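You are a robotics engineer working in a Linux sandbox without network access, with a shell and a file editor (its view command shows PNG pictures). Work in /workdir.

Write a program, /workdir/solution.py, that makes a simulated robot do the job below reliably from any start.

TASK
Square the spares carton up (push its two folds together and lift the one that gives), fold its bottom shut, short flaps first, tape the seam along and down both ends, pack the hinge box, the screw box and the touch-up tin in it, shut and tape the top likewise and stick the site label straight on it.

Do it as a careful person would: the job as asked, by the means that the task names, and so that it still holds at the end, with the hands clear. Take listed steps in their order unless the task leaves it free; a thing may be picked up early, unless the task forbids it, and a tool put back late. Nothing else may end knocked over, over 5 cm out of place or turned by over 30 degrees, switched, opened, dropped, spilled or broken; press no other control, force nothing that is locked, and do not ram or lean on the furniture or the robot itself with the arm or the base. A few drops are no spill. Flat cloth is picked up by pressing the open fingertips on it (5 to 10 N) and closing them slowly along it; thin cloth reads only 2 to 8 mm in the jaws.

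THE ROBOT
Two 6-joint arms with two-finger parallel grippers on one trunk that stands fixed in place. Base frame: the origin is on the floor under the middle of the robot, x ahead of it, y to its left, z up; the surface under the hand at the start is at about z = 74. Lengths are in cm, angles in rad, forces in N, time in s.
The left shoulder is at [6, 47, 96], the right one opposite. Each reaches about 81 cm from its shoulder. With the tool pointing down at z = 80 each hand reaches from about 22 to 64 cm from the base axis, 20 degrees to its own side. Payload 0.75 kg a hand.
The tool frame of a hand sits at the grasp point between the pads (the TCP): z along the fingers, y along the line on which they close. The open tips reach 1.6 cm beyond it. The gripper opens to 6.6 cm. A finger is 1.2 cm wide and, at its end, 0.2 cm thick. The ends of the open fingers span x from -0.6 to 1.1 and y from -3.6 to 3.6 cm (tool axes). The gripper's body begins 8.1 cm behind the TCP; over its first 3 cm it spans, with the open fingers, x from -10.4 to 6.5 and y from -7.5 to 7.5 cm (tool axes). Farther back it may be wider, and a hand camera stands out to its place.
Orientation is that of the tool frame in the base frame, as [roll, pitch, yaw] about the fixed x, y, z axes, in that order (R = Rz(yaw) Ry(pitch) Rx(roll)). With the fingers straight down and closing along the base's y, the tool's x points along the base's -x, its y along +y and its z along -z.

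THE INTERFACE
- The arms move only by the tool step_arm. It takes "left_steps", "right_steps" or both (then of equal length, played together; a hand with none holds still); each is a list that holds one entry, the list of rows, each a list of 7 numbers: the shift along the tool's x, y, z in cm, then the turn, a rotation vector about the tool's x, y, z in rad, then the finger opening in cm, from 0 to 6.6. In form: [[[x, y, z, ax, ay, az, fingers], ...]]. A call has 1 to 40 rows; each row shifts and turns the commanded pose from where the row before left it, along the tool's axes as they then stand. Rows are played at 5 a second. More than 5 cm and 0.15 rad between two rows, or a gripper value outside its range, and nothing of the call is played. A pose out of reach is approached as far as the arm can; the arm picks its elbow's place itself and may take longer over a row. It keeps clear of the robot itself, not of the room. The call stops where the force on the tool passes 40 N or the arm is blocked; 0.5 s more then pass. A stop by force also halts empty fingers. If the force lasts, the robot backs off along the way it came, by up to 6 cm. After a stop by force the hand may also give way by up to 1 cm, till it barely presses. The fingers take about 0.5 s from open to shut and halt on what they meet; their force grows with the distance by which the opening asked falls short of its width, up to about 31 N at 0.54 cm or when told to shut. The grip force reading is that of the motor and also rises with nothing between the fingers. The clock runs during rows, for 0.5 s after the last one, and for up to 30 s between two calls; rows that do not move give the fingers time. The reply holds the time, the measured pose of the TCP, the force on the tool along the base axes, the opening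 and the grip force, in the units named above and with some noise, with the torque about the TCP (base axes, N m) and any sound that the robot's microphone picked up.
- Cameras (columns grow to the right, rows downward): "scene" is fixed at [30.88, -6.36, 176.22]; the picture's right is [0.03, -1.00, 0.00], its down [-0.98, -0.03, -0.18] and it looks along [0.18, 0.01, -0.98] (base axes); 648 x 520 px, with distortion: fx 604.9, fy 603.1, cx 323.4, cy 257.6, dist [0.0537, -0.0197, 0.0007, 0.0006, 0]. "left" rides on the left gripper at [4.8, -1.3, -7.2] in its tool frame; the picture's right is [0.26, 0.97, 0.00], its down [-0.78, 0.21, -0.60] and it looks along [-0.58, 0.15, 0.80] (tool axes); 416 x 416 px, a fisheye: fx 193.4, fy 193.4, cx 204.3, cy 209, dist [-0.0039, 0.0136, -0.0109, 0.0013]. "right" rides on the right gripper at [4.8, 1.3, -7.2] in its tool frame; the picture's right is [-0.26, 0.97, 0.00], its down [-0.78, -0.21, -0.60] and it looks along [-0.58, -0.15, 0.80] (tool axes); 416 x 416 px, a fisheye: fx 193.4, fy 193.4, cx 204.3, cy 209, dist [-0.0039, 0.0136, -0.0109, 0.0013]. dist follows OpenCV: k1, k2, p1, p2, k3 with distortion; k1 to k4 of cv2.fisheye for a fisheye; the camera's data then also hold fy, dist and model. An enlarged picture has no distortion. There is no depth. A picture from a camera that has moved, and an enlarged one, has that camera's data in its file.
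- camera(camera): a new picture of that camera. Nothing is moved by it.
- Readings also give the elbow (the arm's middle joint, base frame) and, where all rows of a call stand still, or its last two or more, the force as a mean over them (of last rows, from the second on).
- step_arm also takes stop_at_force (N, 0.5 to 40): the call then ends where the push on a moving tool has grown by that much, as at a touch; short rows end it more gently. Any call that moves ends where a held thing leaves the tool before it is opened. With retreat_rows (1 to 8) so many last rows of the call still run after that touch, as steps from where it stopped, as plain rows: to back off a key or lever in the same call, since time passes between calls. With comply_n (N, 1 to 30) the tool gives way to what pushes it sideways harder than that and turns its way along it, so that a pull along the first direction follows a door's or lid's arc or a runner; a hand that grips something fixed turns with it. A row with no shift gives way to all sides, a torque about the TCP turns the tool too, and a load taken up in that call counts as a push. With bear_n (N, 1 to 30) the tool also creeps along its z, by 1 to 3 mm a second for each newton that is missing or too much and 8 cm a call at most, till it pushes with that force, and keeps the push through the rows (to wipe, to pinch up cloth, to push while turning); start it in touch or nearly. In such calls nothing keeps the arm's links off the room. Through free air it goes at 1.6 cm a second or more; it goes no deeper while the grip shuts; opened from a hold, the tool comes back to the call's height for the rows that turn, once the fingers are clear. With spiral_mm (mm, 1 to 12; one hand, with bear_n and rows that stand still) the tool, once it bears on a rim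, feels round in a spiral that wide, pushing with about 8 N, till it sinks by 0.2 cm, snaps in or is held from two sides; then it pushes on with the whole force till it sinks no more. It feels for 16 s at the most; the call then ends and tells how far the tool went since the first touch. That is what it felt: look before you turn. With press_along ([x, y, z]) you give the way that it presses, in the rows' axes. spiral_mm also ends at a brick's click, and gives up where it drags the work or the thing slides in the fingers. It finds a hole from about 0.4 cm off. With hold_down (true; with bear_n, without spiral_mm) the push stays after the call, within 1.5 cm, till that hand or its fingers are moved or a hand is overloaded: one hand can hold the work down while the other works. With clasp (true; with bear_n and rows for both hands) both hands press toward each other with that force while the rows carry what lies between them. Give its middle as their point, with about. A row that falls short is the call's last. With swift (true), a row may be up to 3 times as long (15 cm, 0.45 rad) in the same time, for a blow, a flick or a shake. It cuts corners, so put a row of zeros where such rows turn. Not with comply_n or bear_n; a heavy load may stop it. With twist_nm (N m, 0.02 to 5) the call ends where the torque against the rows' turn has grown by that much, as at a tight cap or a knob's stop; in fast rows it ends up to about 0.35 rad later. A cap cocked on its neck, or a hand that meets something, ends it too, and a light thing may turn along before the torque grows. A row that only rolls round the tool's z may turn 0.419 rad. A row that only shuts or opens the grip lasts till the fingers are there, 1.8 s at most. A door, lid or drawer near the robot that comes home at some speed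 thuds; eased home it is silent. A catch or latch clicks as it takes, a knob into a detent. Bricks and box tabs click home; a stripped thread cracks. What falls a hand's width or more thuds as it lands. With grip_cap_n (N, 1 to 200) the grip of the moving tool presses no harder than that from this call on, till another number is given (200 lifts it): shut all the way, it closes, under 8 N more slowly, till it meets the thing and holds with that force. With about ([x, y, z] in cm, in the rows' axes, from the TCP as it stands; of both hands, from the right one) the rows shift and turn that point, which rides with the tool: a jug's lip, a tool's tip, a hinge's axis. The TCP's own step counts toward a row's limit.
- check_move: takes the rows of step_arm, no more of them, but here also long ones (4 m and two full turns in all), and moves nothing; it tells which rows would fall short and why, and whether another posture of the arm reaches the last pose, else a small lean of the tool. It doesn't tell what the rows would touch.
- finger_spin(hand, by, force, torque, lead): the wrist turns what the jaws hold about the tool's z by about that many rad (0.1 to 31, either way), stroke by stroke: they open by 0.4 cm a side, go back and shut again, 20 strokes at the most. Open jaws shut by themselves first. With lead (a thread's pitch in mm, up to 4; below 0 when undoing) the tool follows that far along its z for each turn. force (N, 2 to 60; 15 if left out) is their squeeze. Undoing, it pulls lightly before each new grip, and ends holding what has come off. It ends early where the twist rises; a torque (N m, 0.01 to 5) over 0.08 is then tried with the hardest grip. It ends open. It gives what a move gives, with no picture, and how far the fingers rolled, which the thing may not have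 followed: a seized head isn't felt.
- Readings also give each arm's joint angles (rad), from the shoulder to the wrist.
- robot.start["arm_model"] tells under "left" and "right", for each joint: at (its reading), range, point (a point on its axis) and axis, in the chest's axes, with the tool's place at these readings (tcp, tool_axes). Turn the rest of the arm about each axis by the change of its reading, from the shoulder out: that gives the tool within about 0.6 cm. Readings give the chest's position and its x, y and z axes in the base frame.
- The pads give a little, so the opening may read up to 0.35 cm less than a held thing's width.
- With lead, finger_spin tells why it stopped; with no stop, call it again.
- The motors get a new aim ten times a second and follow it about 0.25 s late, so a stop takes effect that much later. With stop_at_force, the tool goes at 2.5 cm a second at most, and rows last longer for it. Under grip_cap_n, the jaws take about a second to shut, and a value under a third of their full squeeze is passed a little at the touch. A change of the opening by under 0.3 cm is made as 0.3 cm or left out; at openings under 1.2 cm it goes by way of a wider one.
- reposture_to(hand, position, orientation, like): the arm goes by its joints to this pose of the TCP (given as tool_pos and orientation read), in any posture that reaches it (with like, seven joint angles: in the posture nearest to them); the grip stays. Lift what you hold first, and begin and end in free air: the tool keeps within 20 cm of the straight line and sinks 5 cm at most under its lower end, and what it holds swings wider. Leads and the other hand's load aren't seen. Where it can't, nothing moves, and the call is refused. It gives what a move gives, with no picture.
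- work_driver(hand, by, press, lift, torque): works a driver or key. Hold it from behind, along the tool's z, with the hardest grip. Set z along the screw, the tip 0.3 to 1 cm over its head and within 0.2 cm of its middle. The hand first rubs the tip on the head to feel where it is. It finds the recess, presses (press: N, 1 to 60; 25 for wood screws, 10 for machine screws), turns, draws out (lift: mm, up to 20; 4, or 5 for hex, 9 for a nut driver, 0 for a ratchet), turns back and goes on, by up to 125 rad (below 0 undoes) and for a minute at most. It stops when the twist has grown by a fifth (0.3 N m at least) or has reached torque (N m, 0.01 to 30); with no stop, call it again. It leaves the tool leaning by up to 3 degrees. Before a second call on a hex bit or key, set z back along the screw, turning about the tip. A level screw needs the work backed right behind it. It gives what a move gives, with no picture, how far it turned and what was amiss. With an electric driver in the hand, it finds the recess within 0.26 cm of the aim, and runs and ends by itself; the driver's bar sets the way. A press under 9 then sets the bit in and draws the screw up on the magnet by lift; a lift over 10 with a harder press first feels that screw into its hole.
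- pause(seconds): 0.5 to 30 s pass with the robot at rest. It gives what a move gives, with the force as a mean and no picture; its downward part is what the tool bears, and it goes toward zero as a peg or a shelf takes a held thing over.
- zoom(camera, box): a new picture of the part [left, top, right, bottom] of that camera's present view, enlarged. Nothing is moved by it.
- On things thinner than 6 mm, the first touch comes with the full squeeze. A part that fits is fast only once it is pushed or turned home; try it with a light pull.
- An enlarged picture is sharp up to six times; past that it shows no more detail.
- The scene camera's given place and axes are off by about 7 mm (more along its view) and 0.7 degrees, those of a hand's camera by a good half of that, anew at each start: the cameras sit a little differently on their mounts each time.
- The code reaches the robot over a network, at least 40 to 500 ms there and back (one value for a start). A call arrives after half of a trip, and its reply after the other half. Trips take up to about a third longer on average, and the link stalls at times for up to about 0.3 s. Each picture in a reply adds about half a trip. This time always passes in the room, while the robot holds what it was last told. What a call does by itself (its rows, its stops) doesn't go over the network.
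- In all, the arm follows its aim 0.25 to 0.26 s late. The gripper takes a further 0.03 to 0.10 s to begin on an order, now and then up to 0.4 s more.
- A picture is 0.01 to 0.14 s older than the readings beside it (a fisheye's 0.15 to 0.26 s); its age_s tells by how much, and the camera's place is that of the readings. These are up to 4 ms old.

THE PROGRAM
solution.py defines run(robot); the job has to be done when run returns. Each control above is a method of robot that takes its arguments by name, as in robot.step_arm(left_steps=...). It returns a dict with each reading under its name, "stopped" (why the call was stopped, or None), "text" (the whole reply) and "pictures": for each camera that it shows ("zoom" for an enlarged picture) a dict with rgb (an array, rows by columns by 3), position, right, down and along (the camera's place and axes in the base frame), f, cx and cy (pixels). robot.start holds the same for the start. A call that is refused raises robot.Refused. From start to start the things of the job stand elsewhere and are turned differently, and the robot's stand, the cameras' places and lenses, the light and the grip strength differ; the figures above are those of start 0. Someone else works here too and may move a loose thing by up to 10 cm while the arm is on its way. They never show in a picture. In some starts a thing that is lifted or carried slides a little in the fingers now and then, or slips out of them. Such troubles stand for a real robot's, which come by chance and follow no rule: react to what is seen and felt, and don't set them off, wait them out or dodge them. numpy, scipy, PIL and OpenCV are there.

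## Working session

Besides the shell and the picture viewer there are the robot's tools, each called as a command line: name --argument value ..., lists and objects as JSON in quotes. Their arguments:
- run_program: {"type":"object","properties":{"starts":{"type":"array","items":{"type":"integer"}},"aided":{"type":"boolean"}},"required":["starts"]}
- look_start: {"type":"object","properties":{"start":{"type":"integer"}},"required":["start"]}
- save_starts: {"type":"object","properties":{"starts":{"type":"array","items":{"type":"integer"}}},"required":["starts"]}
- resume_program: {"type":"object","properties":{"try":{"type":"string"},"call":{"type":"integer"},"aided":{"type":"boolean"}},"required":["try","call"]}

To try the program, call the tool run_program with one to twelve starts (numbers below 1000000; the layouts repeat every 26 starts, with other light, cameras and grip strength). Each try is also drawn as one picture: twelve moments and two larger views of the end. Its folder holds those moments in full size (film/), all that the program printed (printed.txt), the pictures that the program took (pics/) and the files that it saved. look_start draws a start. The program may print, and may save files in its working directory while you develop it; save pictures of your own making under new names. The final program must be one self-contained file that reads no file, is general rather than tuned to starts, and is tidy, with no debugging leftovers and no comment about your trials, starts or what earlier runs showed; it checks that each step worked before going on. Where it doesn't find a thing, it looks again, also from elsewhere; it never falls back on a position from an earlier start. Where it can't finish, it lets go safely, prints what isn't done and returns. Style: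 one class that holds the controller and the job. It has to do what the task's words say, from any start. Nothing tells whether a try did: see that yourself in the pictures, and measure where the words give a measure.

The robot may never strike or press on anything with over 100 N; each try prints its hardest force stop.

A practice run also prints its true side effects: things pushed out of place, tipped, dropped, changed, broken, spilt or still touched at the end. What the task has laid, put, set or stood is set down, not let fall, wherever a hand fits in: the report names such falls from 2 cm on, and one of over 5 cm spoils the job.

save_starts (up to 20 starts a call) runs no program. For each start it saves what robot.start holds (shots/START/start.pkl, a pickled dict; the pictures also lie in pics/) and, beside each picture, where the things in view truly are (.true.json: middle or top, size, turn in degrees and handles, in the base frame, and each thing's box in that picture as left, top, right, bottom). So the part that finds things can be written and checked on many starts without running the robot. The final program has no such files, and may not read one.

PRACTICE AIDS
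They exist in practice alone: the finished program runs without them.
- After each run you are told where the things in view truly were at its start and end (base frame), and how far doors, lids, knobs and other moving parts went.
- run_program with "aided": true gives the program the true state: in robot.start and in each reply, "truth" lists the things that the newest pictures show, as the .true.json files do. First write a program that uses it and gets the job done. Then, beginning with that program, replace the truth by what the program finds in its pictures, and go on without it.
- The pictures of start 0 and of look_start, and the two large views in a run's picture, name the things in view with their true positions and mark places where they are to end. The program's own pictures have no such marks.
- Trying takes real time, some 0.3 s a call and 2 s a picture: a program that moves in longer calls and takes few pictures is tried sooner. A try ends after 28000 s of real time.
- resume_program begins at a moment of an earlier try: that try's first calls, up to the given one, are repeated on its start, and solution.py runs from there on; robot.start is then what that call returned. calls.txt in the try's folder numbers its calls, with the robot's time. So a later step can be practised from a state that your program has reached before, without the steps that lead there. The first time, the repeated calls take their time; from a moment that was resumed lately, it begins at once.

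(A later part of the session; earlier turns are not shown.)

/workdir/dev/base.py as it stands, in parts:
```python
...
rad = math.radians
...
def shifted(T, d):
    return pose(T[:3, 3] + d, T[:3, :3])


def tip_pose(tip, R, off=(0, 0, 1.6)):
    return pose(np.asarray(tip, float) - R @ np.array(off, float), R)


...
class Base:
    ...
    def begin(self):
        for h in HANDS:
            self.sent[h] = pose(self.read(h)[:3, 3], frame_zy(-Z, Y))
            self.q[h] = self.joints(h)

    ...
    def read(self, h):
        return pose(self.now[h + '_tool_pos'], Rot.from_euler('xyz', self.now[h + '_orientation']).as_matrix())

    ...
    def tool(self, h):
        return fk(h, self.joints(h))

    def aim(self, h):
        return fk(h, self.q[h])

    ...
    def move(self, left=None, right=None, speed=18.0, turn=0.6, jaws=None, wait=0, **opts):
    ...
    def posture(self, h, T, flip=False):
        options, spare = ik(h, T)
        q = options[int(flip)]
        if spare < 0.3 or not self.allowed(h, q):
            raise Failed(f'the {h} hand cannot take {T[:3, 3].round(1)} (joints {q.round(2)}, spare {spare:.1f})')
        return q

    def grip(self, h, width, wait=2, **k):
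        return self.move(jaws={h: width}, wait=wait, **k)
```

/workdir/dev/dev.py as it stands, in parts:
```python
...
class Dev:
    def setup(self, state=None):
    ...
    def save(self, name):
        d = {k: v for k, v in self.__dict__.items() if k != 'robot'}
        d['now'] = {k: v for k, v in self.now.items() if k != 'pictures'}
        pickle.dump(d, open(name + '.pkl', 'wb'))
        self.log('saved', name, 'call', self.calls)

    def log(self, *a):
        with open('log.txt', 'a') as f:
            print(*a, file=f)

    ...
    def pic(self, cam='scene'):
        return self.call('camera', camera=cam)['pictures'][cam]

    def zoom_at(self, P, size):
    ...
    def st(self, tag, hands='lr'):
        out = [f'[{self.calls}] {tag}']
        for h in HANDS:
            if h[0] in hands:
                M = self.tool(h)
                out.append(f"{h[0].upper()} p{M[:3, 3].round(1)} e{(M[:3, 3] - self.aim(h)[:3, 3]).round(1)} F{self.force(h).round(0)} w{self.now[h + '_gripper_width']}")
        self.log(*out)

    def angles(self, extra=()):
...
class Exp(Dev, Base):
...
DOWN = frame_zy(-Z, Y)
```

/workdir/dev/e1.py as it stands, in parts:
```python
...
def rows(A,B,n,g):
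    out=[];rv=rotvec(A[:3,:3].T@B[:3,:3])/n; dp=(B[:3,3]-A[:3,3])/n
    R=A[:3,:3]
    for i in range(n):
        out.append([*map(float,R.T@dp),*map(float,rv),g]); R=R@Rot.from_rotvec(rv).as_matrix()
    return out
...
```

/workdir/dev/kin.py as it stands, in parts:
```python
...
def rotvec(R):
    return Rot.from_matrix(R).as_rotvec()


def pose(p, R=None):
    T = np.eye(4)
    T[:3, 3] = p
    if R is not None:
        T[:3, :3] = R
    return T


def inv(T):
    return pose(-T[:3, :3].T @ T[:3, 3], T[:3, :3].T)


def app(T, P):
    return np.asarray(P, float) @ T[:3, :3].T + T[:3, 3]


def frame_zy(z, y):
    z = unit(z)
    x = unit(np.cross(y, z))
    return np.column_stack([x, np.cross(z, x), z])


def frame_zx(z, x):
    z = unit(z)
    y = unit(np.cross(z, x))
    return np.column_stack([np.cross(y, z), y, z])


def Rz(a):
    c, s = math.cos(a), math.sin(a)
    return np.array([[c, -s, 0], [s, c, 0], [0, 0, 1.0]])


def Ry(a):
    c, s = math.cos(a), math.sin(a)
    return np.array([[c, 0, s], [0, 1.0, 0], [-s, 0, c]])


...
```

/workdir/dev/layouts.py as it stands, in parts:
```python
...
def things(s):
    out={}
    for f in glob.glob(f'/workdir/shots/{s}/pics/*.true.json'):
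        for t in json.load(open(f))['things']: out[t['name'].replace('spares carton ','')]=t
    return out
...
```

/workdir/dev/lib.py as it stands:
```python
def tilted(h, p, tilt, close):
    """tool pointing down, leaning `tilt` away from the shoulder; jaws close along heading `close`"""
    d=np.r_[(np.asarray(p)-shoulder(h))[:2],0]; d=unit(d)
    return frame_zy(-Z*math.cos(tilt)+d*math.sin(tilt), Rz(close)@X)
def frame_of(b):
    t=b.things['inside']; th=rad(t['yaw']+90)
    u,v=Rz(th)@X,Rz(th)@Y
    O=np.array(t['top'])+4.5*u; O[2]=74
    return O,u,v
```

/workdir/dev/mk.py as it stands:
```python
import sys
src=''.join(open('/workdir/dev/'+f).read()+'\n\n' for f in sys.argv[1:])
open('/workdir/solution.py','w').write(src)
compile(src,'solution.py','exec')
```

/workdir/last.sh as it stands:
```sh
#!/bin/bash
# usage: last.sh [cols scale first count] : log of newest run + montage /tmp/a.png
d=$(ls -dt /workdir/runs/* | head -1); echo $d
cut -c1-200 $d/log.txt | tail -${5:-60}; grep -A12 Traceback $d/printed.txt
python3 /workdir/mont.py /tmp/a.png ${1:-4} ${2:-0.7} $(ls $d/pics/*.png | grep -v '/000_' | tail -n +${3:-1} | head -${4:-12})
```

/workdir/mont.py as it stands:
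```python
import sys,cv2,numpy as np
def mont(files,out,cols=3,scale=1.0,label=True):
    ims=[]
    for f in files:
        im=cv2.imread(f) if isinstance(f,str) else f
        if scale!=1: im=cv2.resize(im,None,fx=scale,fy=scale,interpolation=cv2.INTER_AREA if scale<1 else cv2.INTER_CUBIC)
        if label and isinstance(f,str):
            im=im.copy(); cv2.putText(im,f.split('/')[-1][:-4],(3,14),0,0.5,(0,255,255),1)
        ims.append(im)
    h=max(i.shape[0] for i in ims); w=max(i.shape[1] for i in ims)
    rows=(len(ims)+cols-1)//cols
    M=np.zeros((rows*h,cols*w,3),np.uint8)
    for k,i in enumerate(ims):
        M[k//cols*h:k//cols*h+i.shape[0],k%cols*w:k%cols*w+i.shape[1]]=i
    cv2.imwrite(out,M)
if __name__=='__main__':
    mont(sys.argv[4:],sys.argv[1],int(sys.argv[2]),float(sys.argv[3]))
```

View /tmp/a.png

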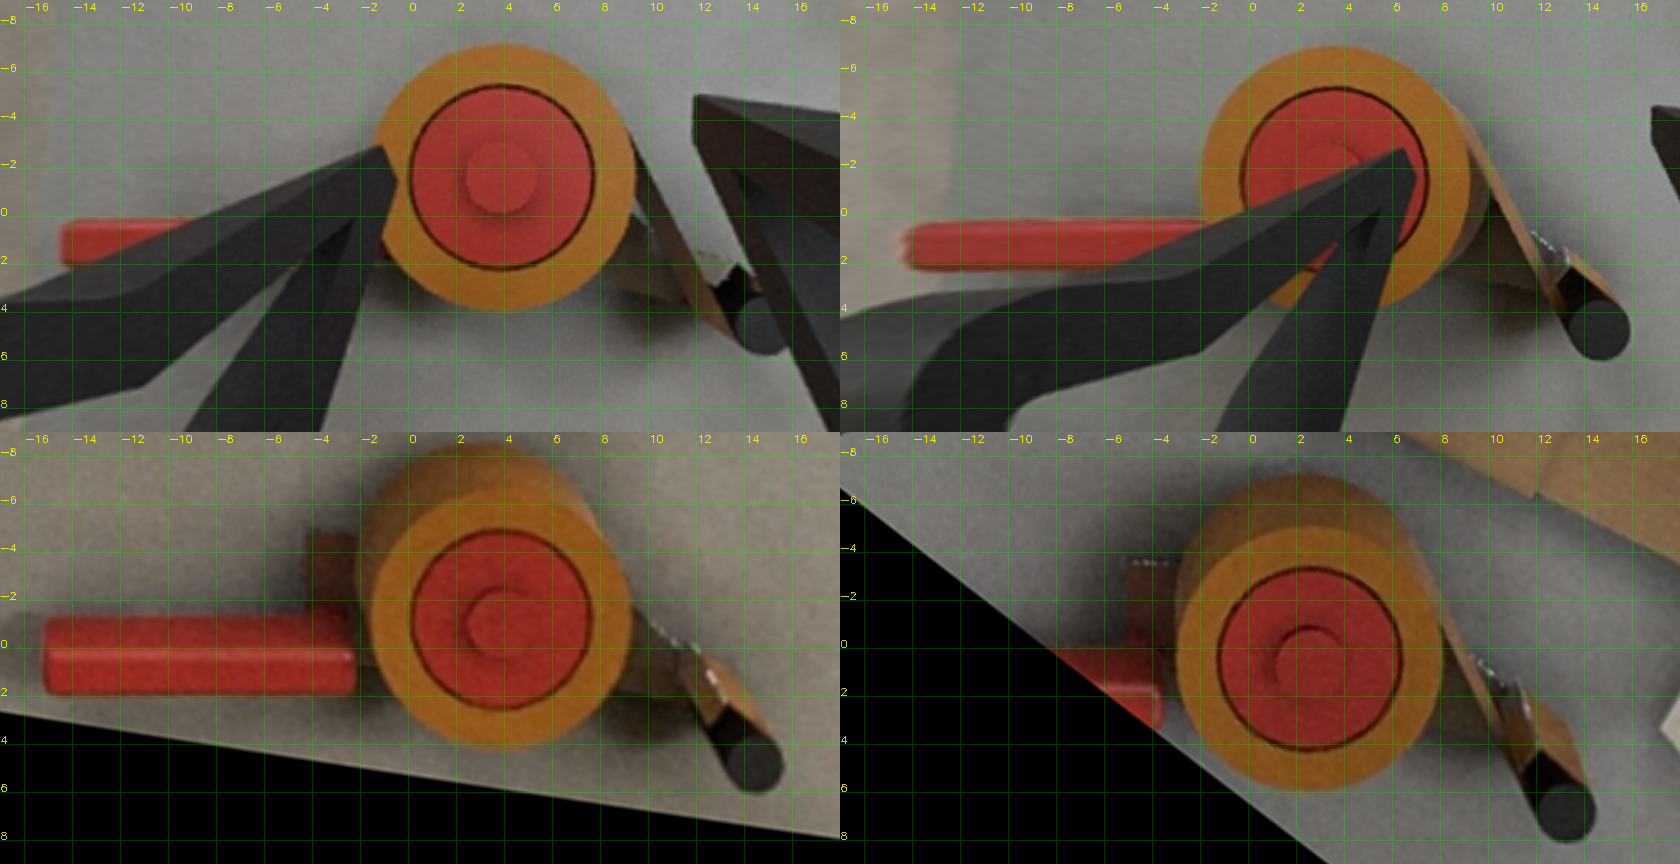

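```bash
cd /workdir/dev; cat >> lib.py <<'E'
ROLLER=np.array([-19.5,-3.9,-0.4])
def gun_pose(p,a,d):
    """tool pose with the roller centre at p, handle at angle a from the travel direction d"""
    R=frame_zx(np.cross(d,Z),math.cos(a)*d+math.sin(a)*Z)
    return tip_pose(p,R,ROLLER)
def take_gun(b):
    t=b.things['red tape gun']; G=pose(t['centre'],Rz(rad(t['yaw'])))
    T=pose(app(G,[-5.2,-0.9,-0.3]),G[:3,:3]@DOWN); b.gun_home=T
    b.move(right=shifted(b.aim('right'),6*Z))
    b.move(right=b.posture('right',shifted(T,12*Z)),jaws={'right':5.5})
    b.move(right=T,speed=8); b.st('at gun','r')
    b.grip('right',0,grip_cap_n=200); b.st('grip','r')
    b.move(right=shifted(T,15*Z),speed=8); b.st('lifted','r')
E
cat > e10.py <<'E'
def run(robot):
    b=Exp(robot).setup('/workdir/runs/010_start26/s1.pkl')
    b.sent['right']=shifted(b.sent['right'],-1.9*Z)
    take_gun(b); b.pic('right'); b.angles(('red tape gun',))
    d=-X; y=-22
    b.move(right=b.posture('right',gun_pose([52,y,88],rad(70),d))); b.st('over','r'); b.log(b.q['right'])
    b.pic('right'); b.angles(('red tape gun',))
    RL=tilted('left',[40,0,74],rad(15),0)
    b.move(left=b.posture('left',tip_pose([40,-1,84],RL)))
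    b.move(left=tip_pose([40,-1,74.4],RL),speed=5); b.st('held')
    b.save('s2')
    b.move(right=gun_pose([52,y,76.2],rad(70),d),speed=4); b.st('down','r'); b.pic('right'); b.angles(('red tape gun',))
    for x in (46,38):
        b.move(right=gun_pose([x,y,76.2],rad(70),d),speed=5); b.st('roll','r'); b.pic('right'); b.angles(('red tape gun',))
    b.zoom_at([44,y,76],40); b.log([n for n in b.things if 'tape' in n])
    b.save('s3')
    b.move(right=gun_pose([36,y,84],rad(70),d),speed=5); b.st('up','r'); b.pic('right'); b.zoom_at([44,y,76],40); b.angles(('red tape gun',))
    b.move(right=gun_pose([35,y,85],rad(130),d),speed=5); b.st('tilt','r'); b.pic('right'); b.zoom_at([44,y,76],40); b.angles(('red tape gun',))
    b.move(right=gun_pose([30,y,89],rad(130),d),speed=5); b.st('away','r'); b.pic('right'); b.zoom_at([44,y,76],40); b.angles(('red tape gun',))
E
python3 mk.py kin.py base.py dev.py lib.py e10.py
```

```text
(no output)
```

resume_program --try "010_start26" --call 22 --aided true

```text
start 26: the program ran to its end; ended at 82 s after 26 calls; force stops 0; side effects: site carton left bottom is still touched; site tape gun is still touched; picture: runs/017_start26/film.png
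truly, at the start (base frame, cm): spares carton middle [50.0, -11.5, 74.2], turned -90.0 degrees; hinge box middle [45.9, 22.0, 75.8], turned -91.0 degrees; spares carton inside top [45.5, -11.5, 82.8], turned -90.0 degrees; screw box middle [46.3, 9.3, 75.9], turned -115.0 degrees; touch-up tin middle [33.6, 8.6, 76.0], turned -113.0 degrees; site label middle [60.5, 13.0, 81.5], turned -90.0 degrees; spares carton back bottom flap middle [40.6, -28.5, 75.2], turned to 0.0 degrees (shut 90.0, open 0.0); spares carton back wall middle [50.0, -28.5, 75.2], turned to 178.0 degrees (shut 90.0, open 0.0); spares carton front bottom flap middle [40.6, -11.5, 74.2], turned to 0.0 degrees (shut 90.0, open 0.0); spares carton left bottom flap middle [41.0, -8.0, 74.9], turned to 0.0 degrees (shut 90.0, open 0.0); spares carton left wall middle [50.0, -8.0, 74.9], turned to 2.0 degrees (shut 90.0, open 0.0); spares carton back top flap middle [59.4, -28.5, 75.2], turned to 0.0 degrees (shut 90.0, open 0.0); spares carton front top flap middle [59.4, -11.5, 74.2], turned to 0.0 degrees (shut 90.0, open 0.0); spares carton left top flap middle [59.0, -8.0, 74.9], turned to 0.0 degrees (shut 90.0, open 0.0); label feeder middle [63.1, 13.0, 77.7], turned -90.0 degrees; red tape gun middle [50.9, -53.3, 76.9], turned 5.0 degrees
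truly, at the end (base frame, cm): spares carton middle [44.0, -9.5, 74.2], turned -96.0 degrees; hinge box middle [53.9, 36.2, 75.8], turned -90.0 degrees; spares carton inside top [39.6, -9.1, 82.8], turned -96.0 degrees; screw box middle [43.2, 39.1, 75.9], turned -115.0 degrees; touch-up tin middle [35.2, 39.1, 76.0], turned -115.0 degrees; site label middle [60.5, 13.0, 81.5], turned -90.0 degrees; spares carton left bottom flap middle [35.4, -5.2, 74.8], turned to 0.3 degrees (shut 90.0, open 0.0); spares carton left wall middle [44.4, -6.1, 74.9], turned to 2.0 degrees (shut 90.0, open 0.0); red tape gun middle [43.2, -18.8, 95.3], turned 133.0 degrees; spares carton front bottom flap middle [34.7, -8.6, 74.2], turned to 0.0 degrees (shut 90.0, open 0.0); spares carton left top flap middle [53.3, -6.9, 74.9], turned to 0.0 degrees (shut 90.0, open 0.0); spares carton front top flap middle [53.4, -10.5, 74.2], turned to 0.0 degrees (shut 90.0, open 0.0); spares carton back bottom flap middle [33.0, -25.5, 75.2], turned to 0.0 degrees (shut 90.0, open 0.0); spares carton back wall middle [42.3, -26.5, 75.2], turned to 178.0 degrees (shut 90.0, open 0.0); spares carton back top flap middle [51.7, -27.4, 75.2], turned to 0.0 degrees (shut 90.0, open 0.0); label feeder middle [63.1, 13.0, 77.7], turned -90.0 degrees
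truly, parts that move: spares carton back bottom flap turns from 90 (shut) to 0 (open) degrees: 0 at the start, 0 to 0 on the way, 0 at the end; spares carton back wall turns from 90 (shut) to 0 (open) degrees: 178 at the start, 178 to 178 on the way, 178 at the end; spares carton front bottom flap turns from 90 (shut) to 0 (open) degrees: 0 at the start, 0 to 0 on the way, 0 at the end; spares carton left bottom flap turns from 90 (shut) to 0 (open) degrees: 0 at the start, 0 to 0.3 on the way, 0.3 at the end; spares carton left wall turns from 90 (shut) to 0 (open) degrees: 2 at the start, 2 to 2 on the way, 2 at the end; spares carton back top flap turns from 90 (shut) to 0 (open) degrees: 0 at the start, 0 to 0 on the way, 0 at the end; spares carton front top flap turns from 90 (shut) to 0 (open) degrees: 0 at the start, 0 to 0 on the way, 0 at the end; spares carton left top flap turns from 90 (shut) to 0 (open) degrees: 0 at the start, 0 to 0 on the way, 0 at the end
```

```bash
cd /workdir; ./last.sh 4 0.7 2 12 | sed 's/bbf.*lw=[0-9.]*//'
```

```text
/workdir/runs/017_start26
[25] at gun R p[ 45.5 -55.   76.5] e[-0.3 -0.3 -0.1] F[ 1. -0.  1.] w5.5
[26] grip R p[ 45.6 -55.   76.4] e[-0.2 -0.4 -0.2] F[-1. -0.  2.] w2.17
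[27] lifted R p[ 45.6 -54.9  91. ] e[-0.2 -0.2 -0.6] F[ 1. -0. -8.] w2.17
      bbf=0.0 rbf=-0.0 btf=0.0 ltf=0.0 rtf=-0.0 bw=178.0 rw=2.0 | spares carton [43.7, -9.1, 74.2] y-96.0 t0 | inside [39.3, -8.6, 82.8] y-96.0 tNone | red tape gun [50.5, -52.9, 87.4] y6.0 t39
[29] over R p[ 49.  -21.6 106.6] e[-0.   0.  -1.1] F[-6. -1. -4.] w2.17
[0.12 0.38 1.67 1.63 1.46 0.74]
       | spares carton [43.7, -9.1, 74.2] y-96.0 t0 | inside [39.3, -8.6, 82.8] y-96.0 tNone | red tape gun [52.1, -18.5, 102.0] y68.0 t1
[32] held L p[39.7 -0.9 77.2] e[-0.  -0.2  1.3] F[-3.  5. 20.] w6.6 R p[ 49.  -21.6 106.6] e[ 0.1  0.  -1. ] F[-8. -1. -4.] w2.17
saved s2 call 32
[33] down R p[ 48.9 -21.6  95.1] e[-0.1 -0.  -0.8] F[ 1. -0. -2.] w2.17
       | spares carton [44.0, -9.5, 74.2] y-96.0 t0 | inside [39.6, -9.1, 82.8] y-96.0 tNone | red tape gun [51.9, -18.5, 90.5] y68.0 t12
[35] roll R p[ 43.  -21.8  95.4] e[-0.  -0.2 -0.5] F[ 6.  1. -9.] w2.17
       | spares carton [44.0, -9.5, 74.2] y-96.0 t0 | inside [39.6, -9.1, 82.8] y-96.0 tNone | red tape gun [46.0, -18.6, 90.8] y68.0 t12
[37] roll R p[ 34.9 -21.7  95.7] e[-0.1 -0.1 -0.2] F[  5.   0. -10.] w2.17
       | spares carton [44.0, -9.5, 74.2] y-96.0 t0 | inside [39.6, -9.1, 82.8] y-96.0 tNone | red tape gun [37.9, -18.5, 91.2] y68.0 t12
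['red tape gun']
saved s3 call 39
[40] up R p[ 33.  -21.8 103.1] e[-0.  -0.2 -0.6] F[ 6.  1. -7.] w2.17
       | spares carton [44.0, -9.5, 74.2] y-96.0 t0 | inside [39.6, -9.1, 82.8] y-96.0 tNone | red tape gun [36.0, -18.7, 98.5] y67.0 t12
[43] tilt R p[ 50.3 -21.7  96.4] e[-0.2 -0.1 -1. ] F[-7. -1. -2.] w2.16
       | spares carton [44.0, -9.5, 74.2] y-96.0 t0 | inside [39.6, -9.1, 82.8] y-96.0 tNone | red tape gun [47.9, -18.7, 91.2] y132.0 t1
[46] away R p[ 45.5 -21.6 100.7] e[-0.  -0.  -0.7] F[ 8.  1. -8.] w2.17
       | spares carton [44.0, -9.5, 74.2] y-96.0 t0 | inside [39.6, -9.1, 82.8] y-96.0 tNone | red tape gun [43.2, -18.8, 95.3] y133.0 t1
```

View /tmp/a.png

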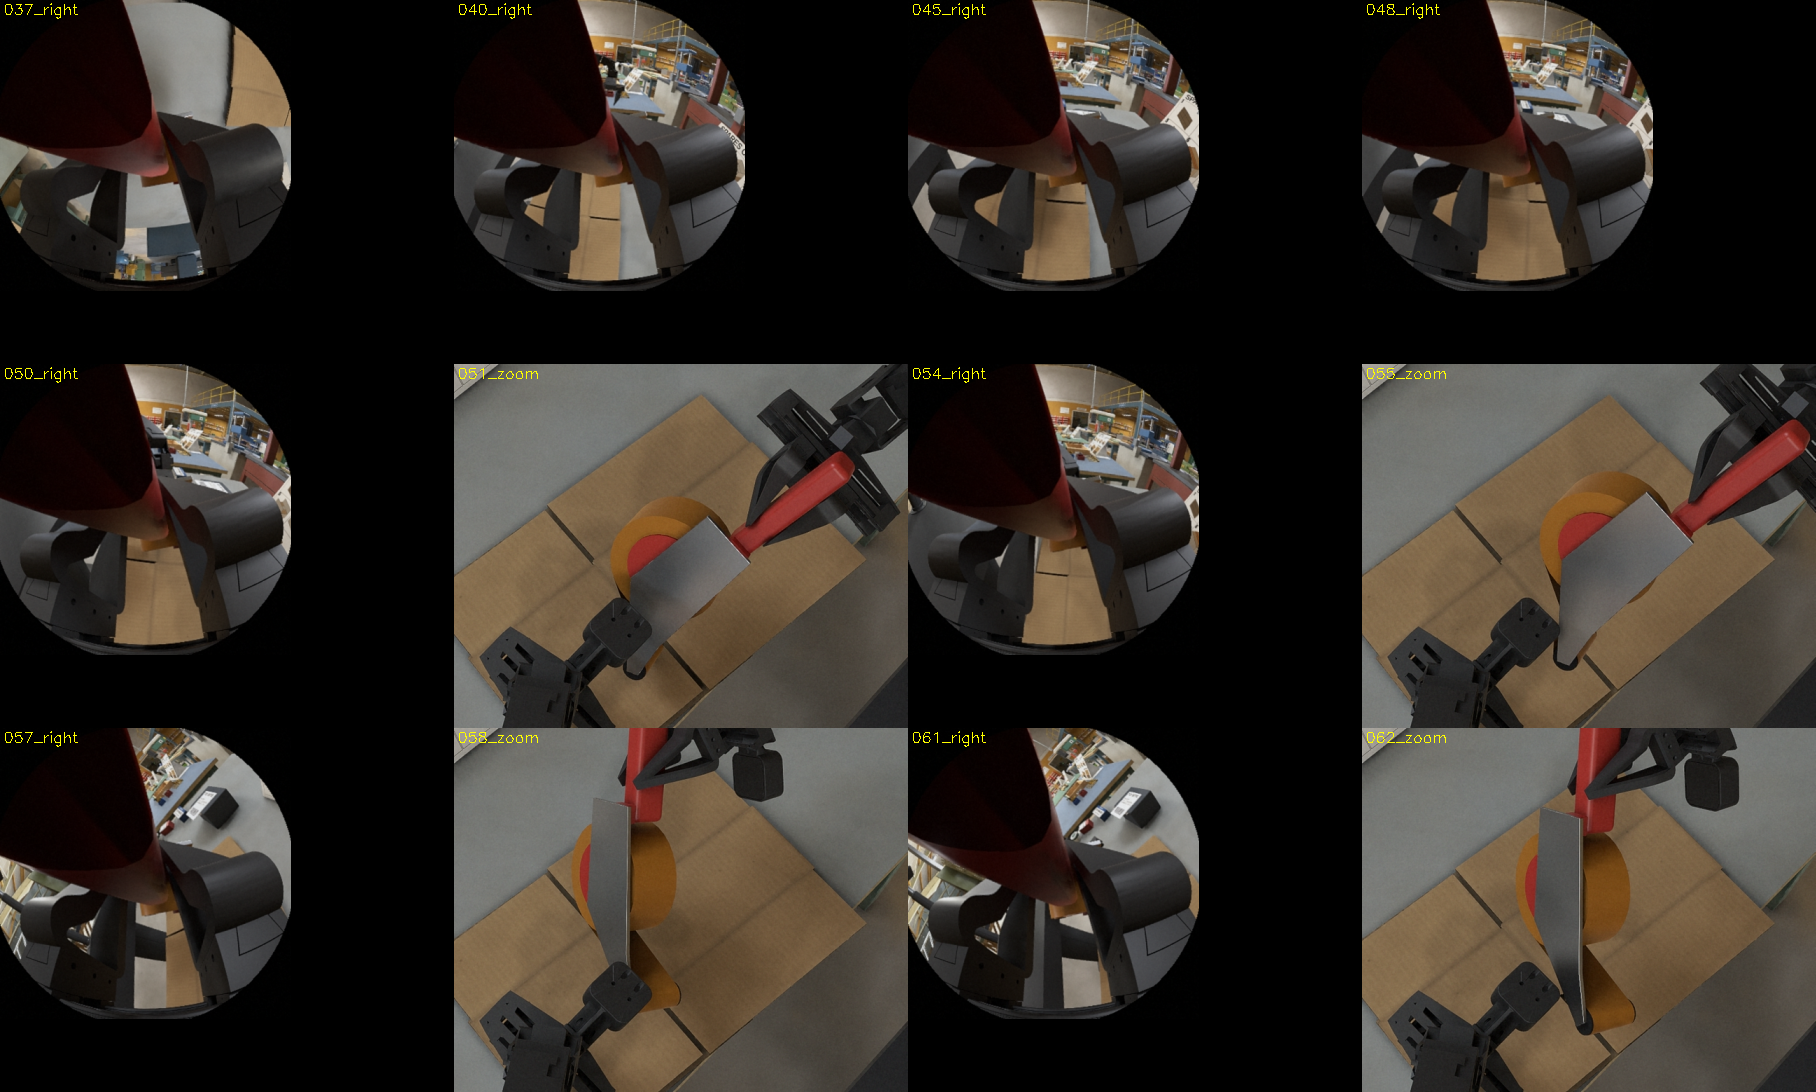

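```bash
cd /workdir
cd dev; python3 - <<'E'
s=open('lib.py').read()
s=s[:s.index('ROLLER=')]+'''ROLLER=np.array([14.3,-4.8,0.2])
def gun_at(p,a,d):
    """gun pose with the roller centre at p, handle at angle a from the travel direction d"""
    return tip_pose(p,frame_zx(-np.cross(d,Z),-(math.cos(a)*d+math.sin(a)*Z)),ROLLER)
'''
open('lib.py','w').write(s)
E
cat > e10.py <<'E'
def run(robot):
    b=Exp(robot).setup('/workdir/runs/017_start26/s2.pkl')
    H=pose([-5.1,1.4,3.3],Ry(rad(39))@DOWN.T)
    d=-X; y=-22
    G=lambda x,z,a: gun_at([x,y,z],rad(a),d)@inv(H)
    def look(tag,hand=False):
        b.st(tag,'r'); b.zoom_at([44,y,78],36); g=b.things['red tape gun']
        b.log('    gun',g['centre'],g['yaw'],g['tilt'],'pred',(b.tool('right')@H)[:3,3].round(1),[ (n,t) for n,t in b.things.items() if 'tape' in n and 'gun' not in n], b.things['inside']['top'])
    b.move(left=shifted(b.aim('left'),5*Z)); RL=tilted('left',[40,0,74],rad(30),0)
    b.move(left=[tip_pose([42,1,80],RL),tip_pose([42,1,74.6],RL)],right=G(52,84,70),speed=8); look('over')
    b.save('s2')
    b.move(right=G(52,76.6,70),speed=4); look('down')
    for x in (46,38):
        b.move(right=G(x,76.6,70),speed=5); look('roll')
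    b.save('s3')
    b.move(right=G(36,83,70),speed=5); look('up')
    b.move(right=G(35,84,130),speed=5); look('tilt')
    b.move(right=G(30,88,130),speed=5); look('away')
E
python3 mk.py kin.py base.py dev.py lib.py e10.py
```

```text
(no output)
```

resume_program --try "017_start26" --call 32 --aided true

```text
start 26: the program ran to its end; ended at 84 s after 15 calls; force stops 0; side effects: site carton left bottom is still touched; site tape gun is still touched; picture: runs/018_start26/film.png
truly, at the start (base frame, cm): spares carton middle [50.0, -11.5, 74.2], turned -90.0 degrees; hinge box middle [45.9, 22.0, 75.8], turned -91.0 degrees; spares carton inside top [45.5, -11.5, 82.8], turned -90.0 degrees; screw box middle [46.3, 9.3, 75.9], turned -115.0 degrees; touch-up tin middle [33.6, 8.6, 76.0], turned -113.0 degrees; site label middle [60.5, 13.0, 81.5], turned -90.0 degrees; spares carton back bottom flap middle [40.6, -28.5, 75.2], turned to 0.0 degrees (shut 90.0, open 0.0); spares carton back wall middle [50.0, -28.5, 75.2], turned to 178.0 degrees (shut 90.0, open 0.0); spares carton front bottom flap middle [40.6, -11.5, 74.2], turned to 0.0 degrees (shut 90.0, open 0.0); spares carton left bottom flap middle [41.0, -8.0, 74.9], turned to 0.0 degrees (shut 90.0, open 0.0); spares carton left wall middle [50.0, -8.0, 74.9], turned to 2.0 degrees (shut 90.0, open 0.0); spares carton back top flap middle [59.4, -28.5, 75.2], turned to 0.0 degrees (shut 90.0, open 0.0); spares carton front top flap middle [59.4, -11.5, 74.2], turned to 0.0 degrees (shut 90.0, open 0.0); spares carton left top flap middle [59.0, -8.0, 74.9], turned to 0.0 degrees (shut 90.0, open 0.0); label feeder middle [63.1, 13.0, 77.7], turned -90.0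 degrees; red tape gun middle [50.9, -53.3, 76.9], turned 5.0 degrees
truly, at the end (base frame, cm): spares carton middle [44.6, -10.4, 74.2], turned -96.0 degrees; hinge box middle [53.9, 36.2, 75.8], turned -90.0 degrees; spares carton inside top [40.1, -9.9, 82.8], turned -96.0 degrees; screw box middle [43.2, 39.1, 75.9], turned -115.0 degrees; touch-up tin middle [35.2, 39.1, 76.0], turned -115.0 degrees; site label middle [60.5, 13.0, 81.5], turned -90.0 degrees; spares carton left wall middle [45.0, -6.9, 74.9], turned to 2.0 degrees (shut 90.0, open 0.0); red tape gun middle [42.8, -22.4, 94.7], turned -177.0 degrees; spares carton left bottom flap middle [36.0, -5.9, 74.8], turned to 0.2 degrees (shut 90.0, open 0.0); spares carton front bottom flap middle [35.3, -9.4, 74.2], turned to -0.0 degrees (shut 90.0, open 0.0); spares carton left top flap middle [53.9, -7.8, 74.9], turned to 0.0 degrees (shut 90.0, open 0.0); spares carton front top flap middle [53.9, -11.4, 74.2], turned to 0.0 degrees (shut 90.0, open 0.0); label feeder middle [63.1, 13.0, 77.7], turned -90.0 degrees; spares carton back wall middle [42.8, -27.3, 75.2], turned to 178.0 degrees (shut 90.0, open 0.0); spares carton back top flap middle [52.1, -28.2, 75.1], turned to 0.4 degrees (shut 90.0, open 0.0); spares carton back bottom flap middle [33.5, -26.3, 75.2], turned to 0.0 degrees (shut 90.0, open 0.0)
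truly, parts that move: spares carton back bottom flap turns from 90 (shut) to 0 (open) degrees: 0 at the start, 0 to 0 on the way, 0 at the end; spares carton back wall turns from 90 (shut) to 0 (open) degrees: 178 at the start, 178 to 178 on the way, 178 at the end; spares carton front bottom flap turns from 90 (shut) to 0 (open) degrees: 0 at the start, 0 to 0 on the way, -0 at the end; spares carton left bottom flap turns from 90 (shut) to 0 (open) degrees: 0 at the start, 0 to 0.3 on the way, 0.2 at the end; spares carton left wall turns from 90 (shut) to 0 (open) degrees: 2 at the start, 2 to 2 on the way, 2 at the end; spares carton back top flap turns from 90 (shut) to 0 (open) degrees: 0 at the start, 0 to 0.5 on the way, 0.4 at the end; spares carton front top flap turns from 90 (shut) to 0 (open) degrees: 0 at the start, 0 to 0 on the way, 0 at the end; spares carton left top flap turns from 90 (shut) to 0 (open) degrees: 0 at the start, 0 to 0 on the way, 0 at the end
```

```bash
cd /workdir; ./last.sh 4 0.7 2 12
```

```text
/workdir/runs/018_start26
[34] over R p[ 48.3 -21.3 103.1] e[ 0.1 -0.2 -1.1] F[ 2.  1. -8.] w2.17
    gun [51.7, -22.4, 97.8] -7.0 88 pred [ 51.5 -22.1  97.8] [] [40.1, -9.8, 82.8]
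saved s2 call 35
[36] down R p[ 48.3 -21.1  96.8] e[ 0.1  0.1 -0. ] F[ 0. -1.  6.] w2.17
    gun [51.9, -22.0, 91.5] -4.0 89 pred [ 51.6 -21.7  91.6] [] [40.1, -9.8, 82.8]
[38] roll R p[ 42.4 -21.3  96.8] e[ 0.2 -0.2 -0. ] F[ 6.  1. -1.] w2.17
    gun [46.0, -22.3, 91.6] -5.0 88 pred [ 45.8 -22.   91.6] [] [40.1, -9.8, 82.8]
[40] roll R p[ 34.4 -21.4  96.8] e[ 0.2 -0.2 -0.1] F[ 6.  2. -1.] w2.17
    gun [38.0, -22.3, 91.6] -5.0 88 pred [ 37.8 -22.   91.6] [] [40.1, -9.8, 82.8]
saved s3 call 41
[42] up R p[ 32.2 -21.4 102.4] e[-0.  -0.3 -0.9] F[ 1.  0. -8.] w2.17
    gun [35.6, -22.4, 97.0] -7.0 88 pred [ 35.4 -22.1  97.1] [] [40.1, -9.9, 82.8]
[44] tilt R p[ 50.6 -21.4  96.5] e[-0.  -0.2 -0.8] F[-9. -2. -4.] w2.17
    gun [47.6, -22.4, 90.7] -177.0 88 pred [ 47.8 -22.1  91. ] [] [40.1, -9.9, 82.8]
[46] away R p[ 45.8 -21.4 100.6] e[ 0.1 -0.2 -0.8] F[10.  2. -5.] w2.17
    gun [42.8, -22.4, 94.7] -177.0 89 pred [ 43.  -22.1  95.1] [] [40.1, -9.9, 82.8]
```

View /tmp/a.png

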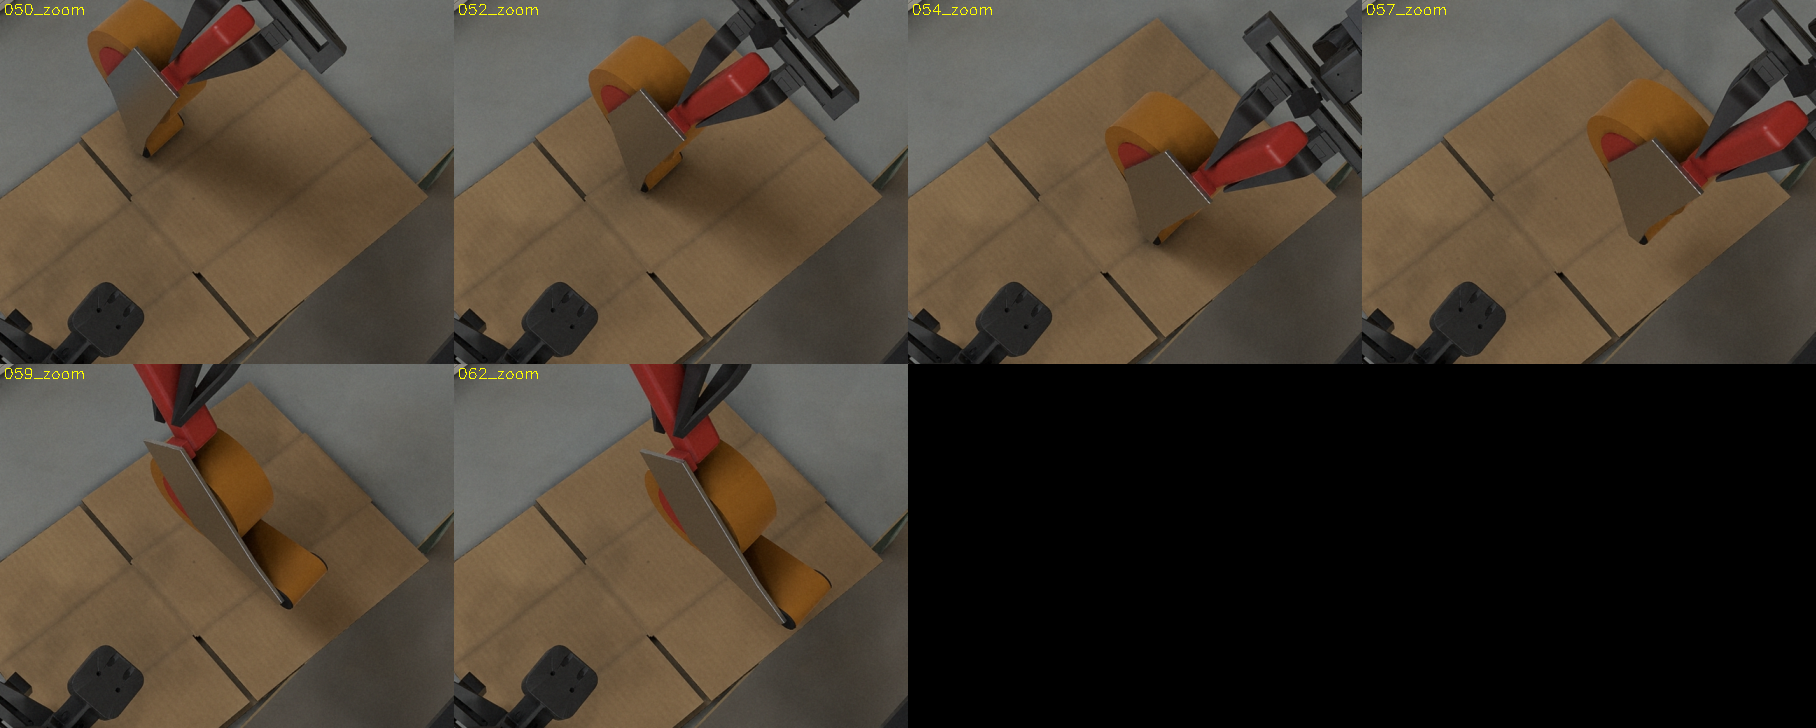

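```bash
cd /workdir
cd dev; cat > e11.py <<'E'
def run(robot):
    b=Exp(robot).setup('/workdir/runs/015_start26/s3.pkl')
    O,u,v=frame_of(b)
    P=lambda a,c,w:O+a*u+c*v+w*Z
    def look(tag,cam='scene'): b.st(tag); b.pic(cam); b.angles()
    b.move(right=shifted(b.aim('right'),-0.7*v),left=shifted(b.aim('left'),2*v+1*Z),speed=3)
    b.move(left=shifted(b.aim('left'),4*v-5*u+10*Z)); look('left away')
    O,u,v=frame_of(b)
    def flap(ph,uu,tilt=15):
        f=rad(ph); e=-v*math.cos(f)+Z*math.sin(f); n=v*math.sin(f)+Z*math.cos(f)
        return pose(P(uu,12,0.4)+8.5*e+0.2*n,frame_zy(u*math.cos(rad(tilt))-e*math.sin(rad(tilt)),n))
    ph=b.things['left wall']['now']
    b.move(left=[shifted(flap(ph,-18),10*v+4*Z)],jaws={'left':4.5}); b.log(b.q['left'])
    b.move(left=flap(ph,-18)); look('before','left')
    b.move(left=flap(ph,-11.5),speed=8); b.grip('left',0,grip_cap_n=200); look('gripped','left')
    b.move(right=shifted(b.aim('right'),-10*v+3*Z)); look('right away')
    b.save('s4')
    for over in (110,125,140):
        b.move(left=[flap(a,-11.5) for a in np.linspace(90,over,4)],speed=8); look(f'over {over}')
        b.move(left=[flap(a,-11.5) for a in np.linspace(over,90,4)],speed=8)
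        b.grip('left',3.0,wait=4); look('loose')
        b.grip('left',0)
E
python3 mk.py kin.py base.py dev.py lib.py e11.py
```

```text
(no output)
```

resume_program --try "015_start26" --call 43 --aided true

```text
start 26: the program crashed; ended at 83 s after 11 calls; force stops 0; side effects: none; picture: runs/019_start26/film.png
truly, at the start (base frame, cm): spares carton middle [50.0, -11.5, 74.2], turned -90.0 degrees; hinge box middle [45.9, 22.0, 75.8], turned -91.0 degrees; spares carton inside top [45.5, -11.5, 82.8], turned -90.0 degrees; screw box middle [46.3, 9.3, 75.9], turned -115.0 degrees; touch-up tin middle [33.6, 8.6, 76.0], turned -113.0 degrees; site label middle [60.5, 13.0, 81.5], turned -90.0 degrees; spares carton back bottom flap middle [40.6, -28.5, 75.2], turned to 0.0 degrees (shut 90.0, open 0.0); spares carton back wall middle [50.0, -28.5, 75.2], turned to 178.0 degrees (shut 90.0, open 0.0); spares carton front bottom flap middle [40.6, -11.5, 74.2], turned to 0.0 degrees (shut 90.0, open 0.0); spares carton left bottom flap middle [41.0, -8.0, 74.9], turned to 0.0 degrees (shut 90.0, open 0.0); spares carton left wall middle [50.0, -8.0, 74.9], turned to 2.0 degrees (shut 90.0, open 0.0); spares carton back top flap middle [59.4, -28.5, 75.2], turned to 0.0 degrees (shut 90.0, open 0.0); spares carton front top flap middle [59.4, -11.5, 74.2], turned to 0.0 degrees (shut 90.0, open 0.0); spares carton left top flap middle [59.0, -8.0, 74.9], turned to 0.0 degrees (shut 90.0, open 0.0); label feeder middle [63.1, 13.0, 77.7], turned -90.0 degrees; red tape gun middle [50.9, -53.3, 76.9], turned 5.0 degrees
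truly, at the end (base frame, cm): spares carton middle [47.2, -3.0, 74.2], turned -103.0 degrees; hinge box middle [53.9, 36.2, 75.8], turned -90.0 degrees; spares carton inside top [42.9, -2.0, 82.8], turned -103.0 degrees; screw box middle [43.2, 39.1, 75.9], turned -115.0 degrees; site label middle [60.5, 13.0, 81.5], turned -90.0 degrees; spares carton left bottom flap middle [39.4, 3.4, 78.3], turned to -1.3 degrees (shut 90.0, open 0.0); spares carton front bottom flap middle [38.1, -0.9, 74.2], turned to 0.1 degrees (shut 90.0, open 0.0); spares carton left wall middle [48.2, 1.4, 78.2], turned to 25.8 degrees (shut 90.0, open 0.0); spares carton back wall middle [43.8, -17.9, 82.0], turned to 154.2 degrees (shut 90.0, open 0.0); spares carton right wall middle [42.8, -22.2, 77.9], turned to 25.8 degrees (shut 90.0, open 0.0); spares carton back top flap middle [53.0, -19.9, 82.0], turned to 0.0 degrees (shut 90.0, open 0.0); spares carton right top flap middle [51.6, -24.2, 77.9], turned to -0.0 degrees (shut 90.0, open 0.0); spares carton right bottom flap middle [34.1, -20.2, 77.9], turned to -0.0 degrees (shut 90.0, open 0.0); spares carton back bottom flap middle [34.7, -15.8, 82.0], turned to 0.0 degrees (shut 90.0, open 0.0); spares carton left top flap middle [56.9, -0.6, 78.2], turned to 0.8 degrees (shut 90.0, open 0.0); spares carton front top flap middle [56.4, -5.0, 74.2], turned to 0.3 degrees (shut 90.0, open 0.0)
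truly, parts that move: spares carton back bottom flap turns from 90 (shut) to 0 (open) degrees: 0 at the start, 0 to 0 on the way, 0 at the end; spares carton back wall turns from 90 (shut) to 0 (open) degrees: 178 at the start, 90.8 to 178 on the way, 154.2 at the end; spares carton front bottom flap turns from 90 (shut) to 0 (open) degrees: 0 at the start, 0 to 0.1 on the way, 0.1 at the end; spares carton left bottom flap turns from 90 (shut) to 0 (open) degrees: 0 at the start, -1.3 to 0 on the way, -1.3 at the end; spares carton left wall turns from 90 (shut) to 0 (open) degrees: 2 at the start, 2 to 89.2 on the way, 25.8 at the end; spares carton back top flap turns from 90 (shut) to 0 (open) degrees: 0 at the start, 0 to 0 on the way, 0 at the end; spares carton front top flap turns from 90 (shut) to 0 (open) degrees: 0 at the start, 0 to 0.3 on the way, 0.3 at the end; spares carton left top flap turns from 90 (shut) to 0 (open) degrees: 0 at the start, 0 to 0.8 on the way, 0.8 at the end
Traceback (most recent call last):
  File "solution.py", line 394, in run
    b.move(left=[flap(a,-11.5) for a in np.linspace(90,over,4)],speed=8); look(f'over {over}')
    ~~~~~~^^^^^^^^^^^^^^^^^^^^^^^^^^^^^^^^^^^^^^^^^^^^^^^^^^^^^^^^^^^^^^
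  File "solution.py", line 224, in move
    paths = self.plan(keys, speed, turn)
  File "solution.py", line 199, in plan
    qs.append(q0 + (goal - q0) * j / n if goal.ndim == 1 else self.solve(h, blend(A, goal, j / n), qs[-1]))
                                                              ~~~~~~~~~~^^^^^^^^^^^^^^^^^^^^^^^^^^^^^^^^^^
  File "solution.py", line 184, in solve
    raise Failed(f'the {h} hand cannot reach {T[:3, 3].round(1)} (joints {q.round(2)}, spare {spare:.1f})')
<run_path>.Failed: the left hand cannot reach [35.7  8.4 82.3] (joints [ 1.27  0.72  2.01 -1.93  1.15  3.1 ], spare 23.2)
```

```bash
cd /workdir; ./last.sh 4 0.7 2 8
```

```text
/workdir/runs/019_start26
[45] left away L p[41.5 11.5 86.6] e[-0.  -0.1  0.2] F[ 5. -4. -2.] w3.98 R p[ 43.3 -22.8  92.3] e[ 0.4 -0.4  0.5] F[5. 1. 3.] w3.98
      bbf=0.0 fbf=0.1 lbf=0.0 rbf=-0.0 btf=0.0 ftf=0.2 ltf=0.0 rtf=-0.0 bw=96.3 lw=83.7 rw=83.7 | spares carton [45.5, -7.8, 74.2] y-96.0 t0
[ 1.42  0.48  2.27 -1.68  1.24  2.63]
  NOTE 48 left hand out of reach, approached as far as the arm can: row 3 (row 3: the arm would meet the robot's body; short by 2.9 cm and 0.0 rad)
[48] before L p[29.1  7.9 83.9] e[0.2 2.6 1. ] F[-0.  5.  2.] w4.49 R p[ 43.3 -22.8  92.3] e[ 0.4 -0.4  0.5] F[ 6. -0.  3.] w3.98
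      bbf=0.0 fbf=0.1 lbf=0.0 rbf=-0.0 btf=0.0 ftf=0.2 rtf=-0.0 bw=96.5 lw=83.5 rw=83.5 | spares carton [45.5, -7.7, 74.2] y-96.0 t0 | inside [41.1, -7.2, 82.8] y-96.0 tNone
[51] gripped L p[35.8  7.2 83.9] e[0.5 2.5 1. ] F[-0.  4.  2.] w0.0 R p[ 43.1 -22.6  92.1] e[ 0.2 -0.3  0.4] F[ 4.  2. -0.] w4.0
      bbf=0.0 fbf=0.1 lbf=-1.3 rbf=-0.0 btf=0.0 ftf=0.3 ltf=0.8 rtf=-0.0 bw=154.2 lw=25.8 rw=25.8 | spares carton [47.2, -3.0, 74.2] y-103.0 t0 | inside [42.9, -2.0, 82.8] y-103.0 tNone
[53] right away L p[35.8  7.2 83.9] e[0.5 2.5 1. ] F[-0.  4.  3.] w0.0 R p[ 42.  -32.4  94.7] e[ 0.1 -0.1 -0.1] F[ 7.  1. -1.] w4.0
      bbf=0.0 fbf=0.1 lbf=-1.3 rbf=-0.0 btf=0.0 ftf=0.3 ltf=0.8 rtf=-0.0 bw=154.2 lw=25.8 rw=25.8 | spares carton [47.2, -3.0, 74.2] y-103.0 t0 | inside [42.9, -2.0, 82.8] y-103.0 tNone
saved s4 call 54
Traceback (most recent call last):
  File "solution.py", line 394, in run
    b.move(left=[flap(a,-11.5) for a in np.linspace(90,over,4)],speed=8); look(f'over {over}')
    ~~~~~~^^^^^^^^^^^^^^^^^^^^^^^^^^^^^^^^^^^^^^^^^^^^^^^^^^^^^^^^^^^^^^
  File "solution.py", line 224, in move
    paths = self.plan(keys, speed, turn)
  File "solution.py", line 199, in plan
    qs.append(q0 + (goal - q0) * j / n if goal.ndim == 1 else self.solve(h, blend(A, goal, j / n), qs[-1]))
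                                                              ~~~~~~~~~~^^^^^^^^^^^^^^^^^^^^^^^^^^^^^^^^^^
```

View /tmp/a.png

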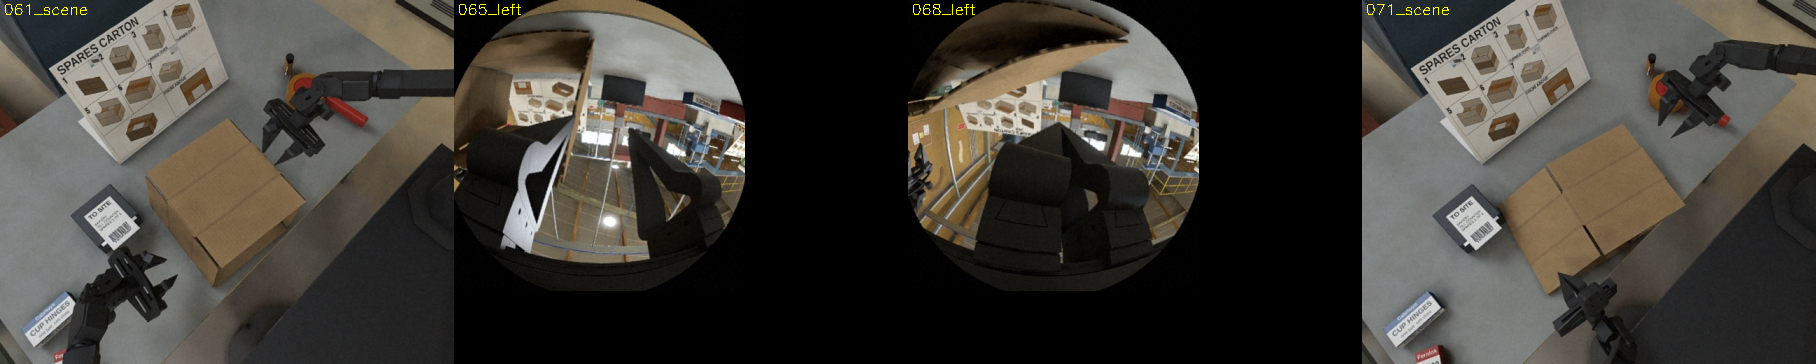

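```bash
cd /workdir/dev; cat > e12.py <<'E'
def run(robot):
    b=Exp(robot).setup(); b.begin()
    def probe(h,keys):
        T=b.sent[h]; rows=[]
        for K in keys:
            D=inv(T)@K; T=K
            rows.append([*map(float,D[:3,3]),*map(float,rotvec(D[:3,:3])),6.6])
        r=robot.check_move(**{h+'_steps':[rows]})
        return r['text'].replace('\n',' | ')[:330]
    for x in (10,16,20,22,24,26,28):
        b.log('down x',x,probe('left',[pose([x,10,105],DOWN),pose([x,10,70],DOWN)]))
    for z in (74,78,82,86,90,94):
        R=frame_zx(X,Z)
        b.log('horiz z',z,probe('left',[pose([45,20,100],Rz(rad(-90))@DOWN),pose([55,10,100],frame_zx(X,Z)),pose([55,10,z],R),pose([22,10,z],R)]))
    for z in (78,82,86,90,94):
        R=frame_zx(-Y,Z)
        b.log('side z',z,probe('left',[pose([40,0,100],Rz(rad(-90))@DOWN),pose([40,-5,100],R),pose([40,-5,z],R),pose([10,-5,z],R)]))
    for y in (10,0):
        b.log('hands',probe('left',[pose([33,-12,100],DOWN)]))
        break
E
python3 mk.py kin.py base.py dev.py lib.py e12.py
```

```text
(no output)
```

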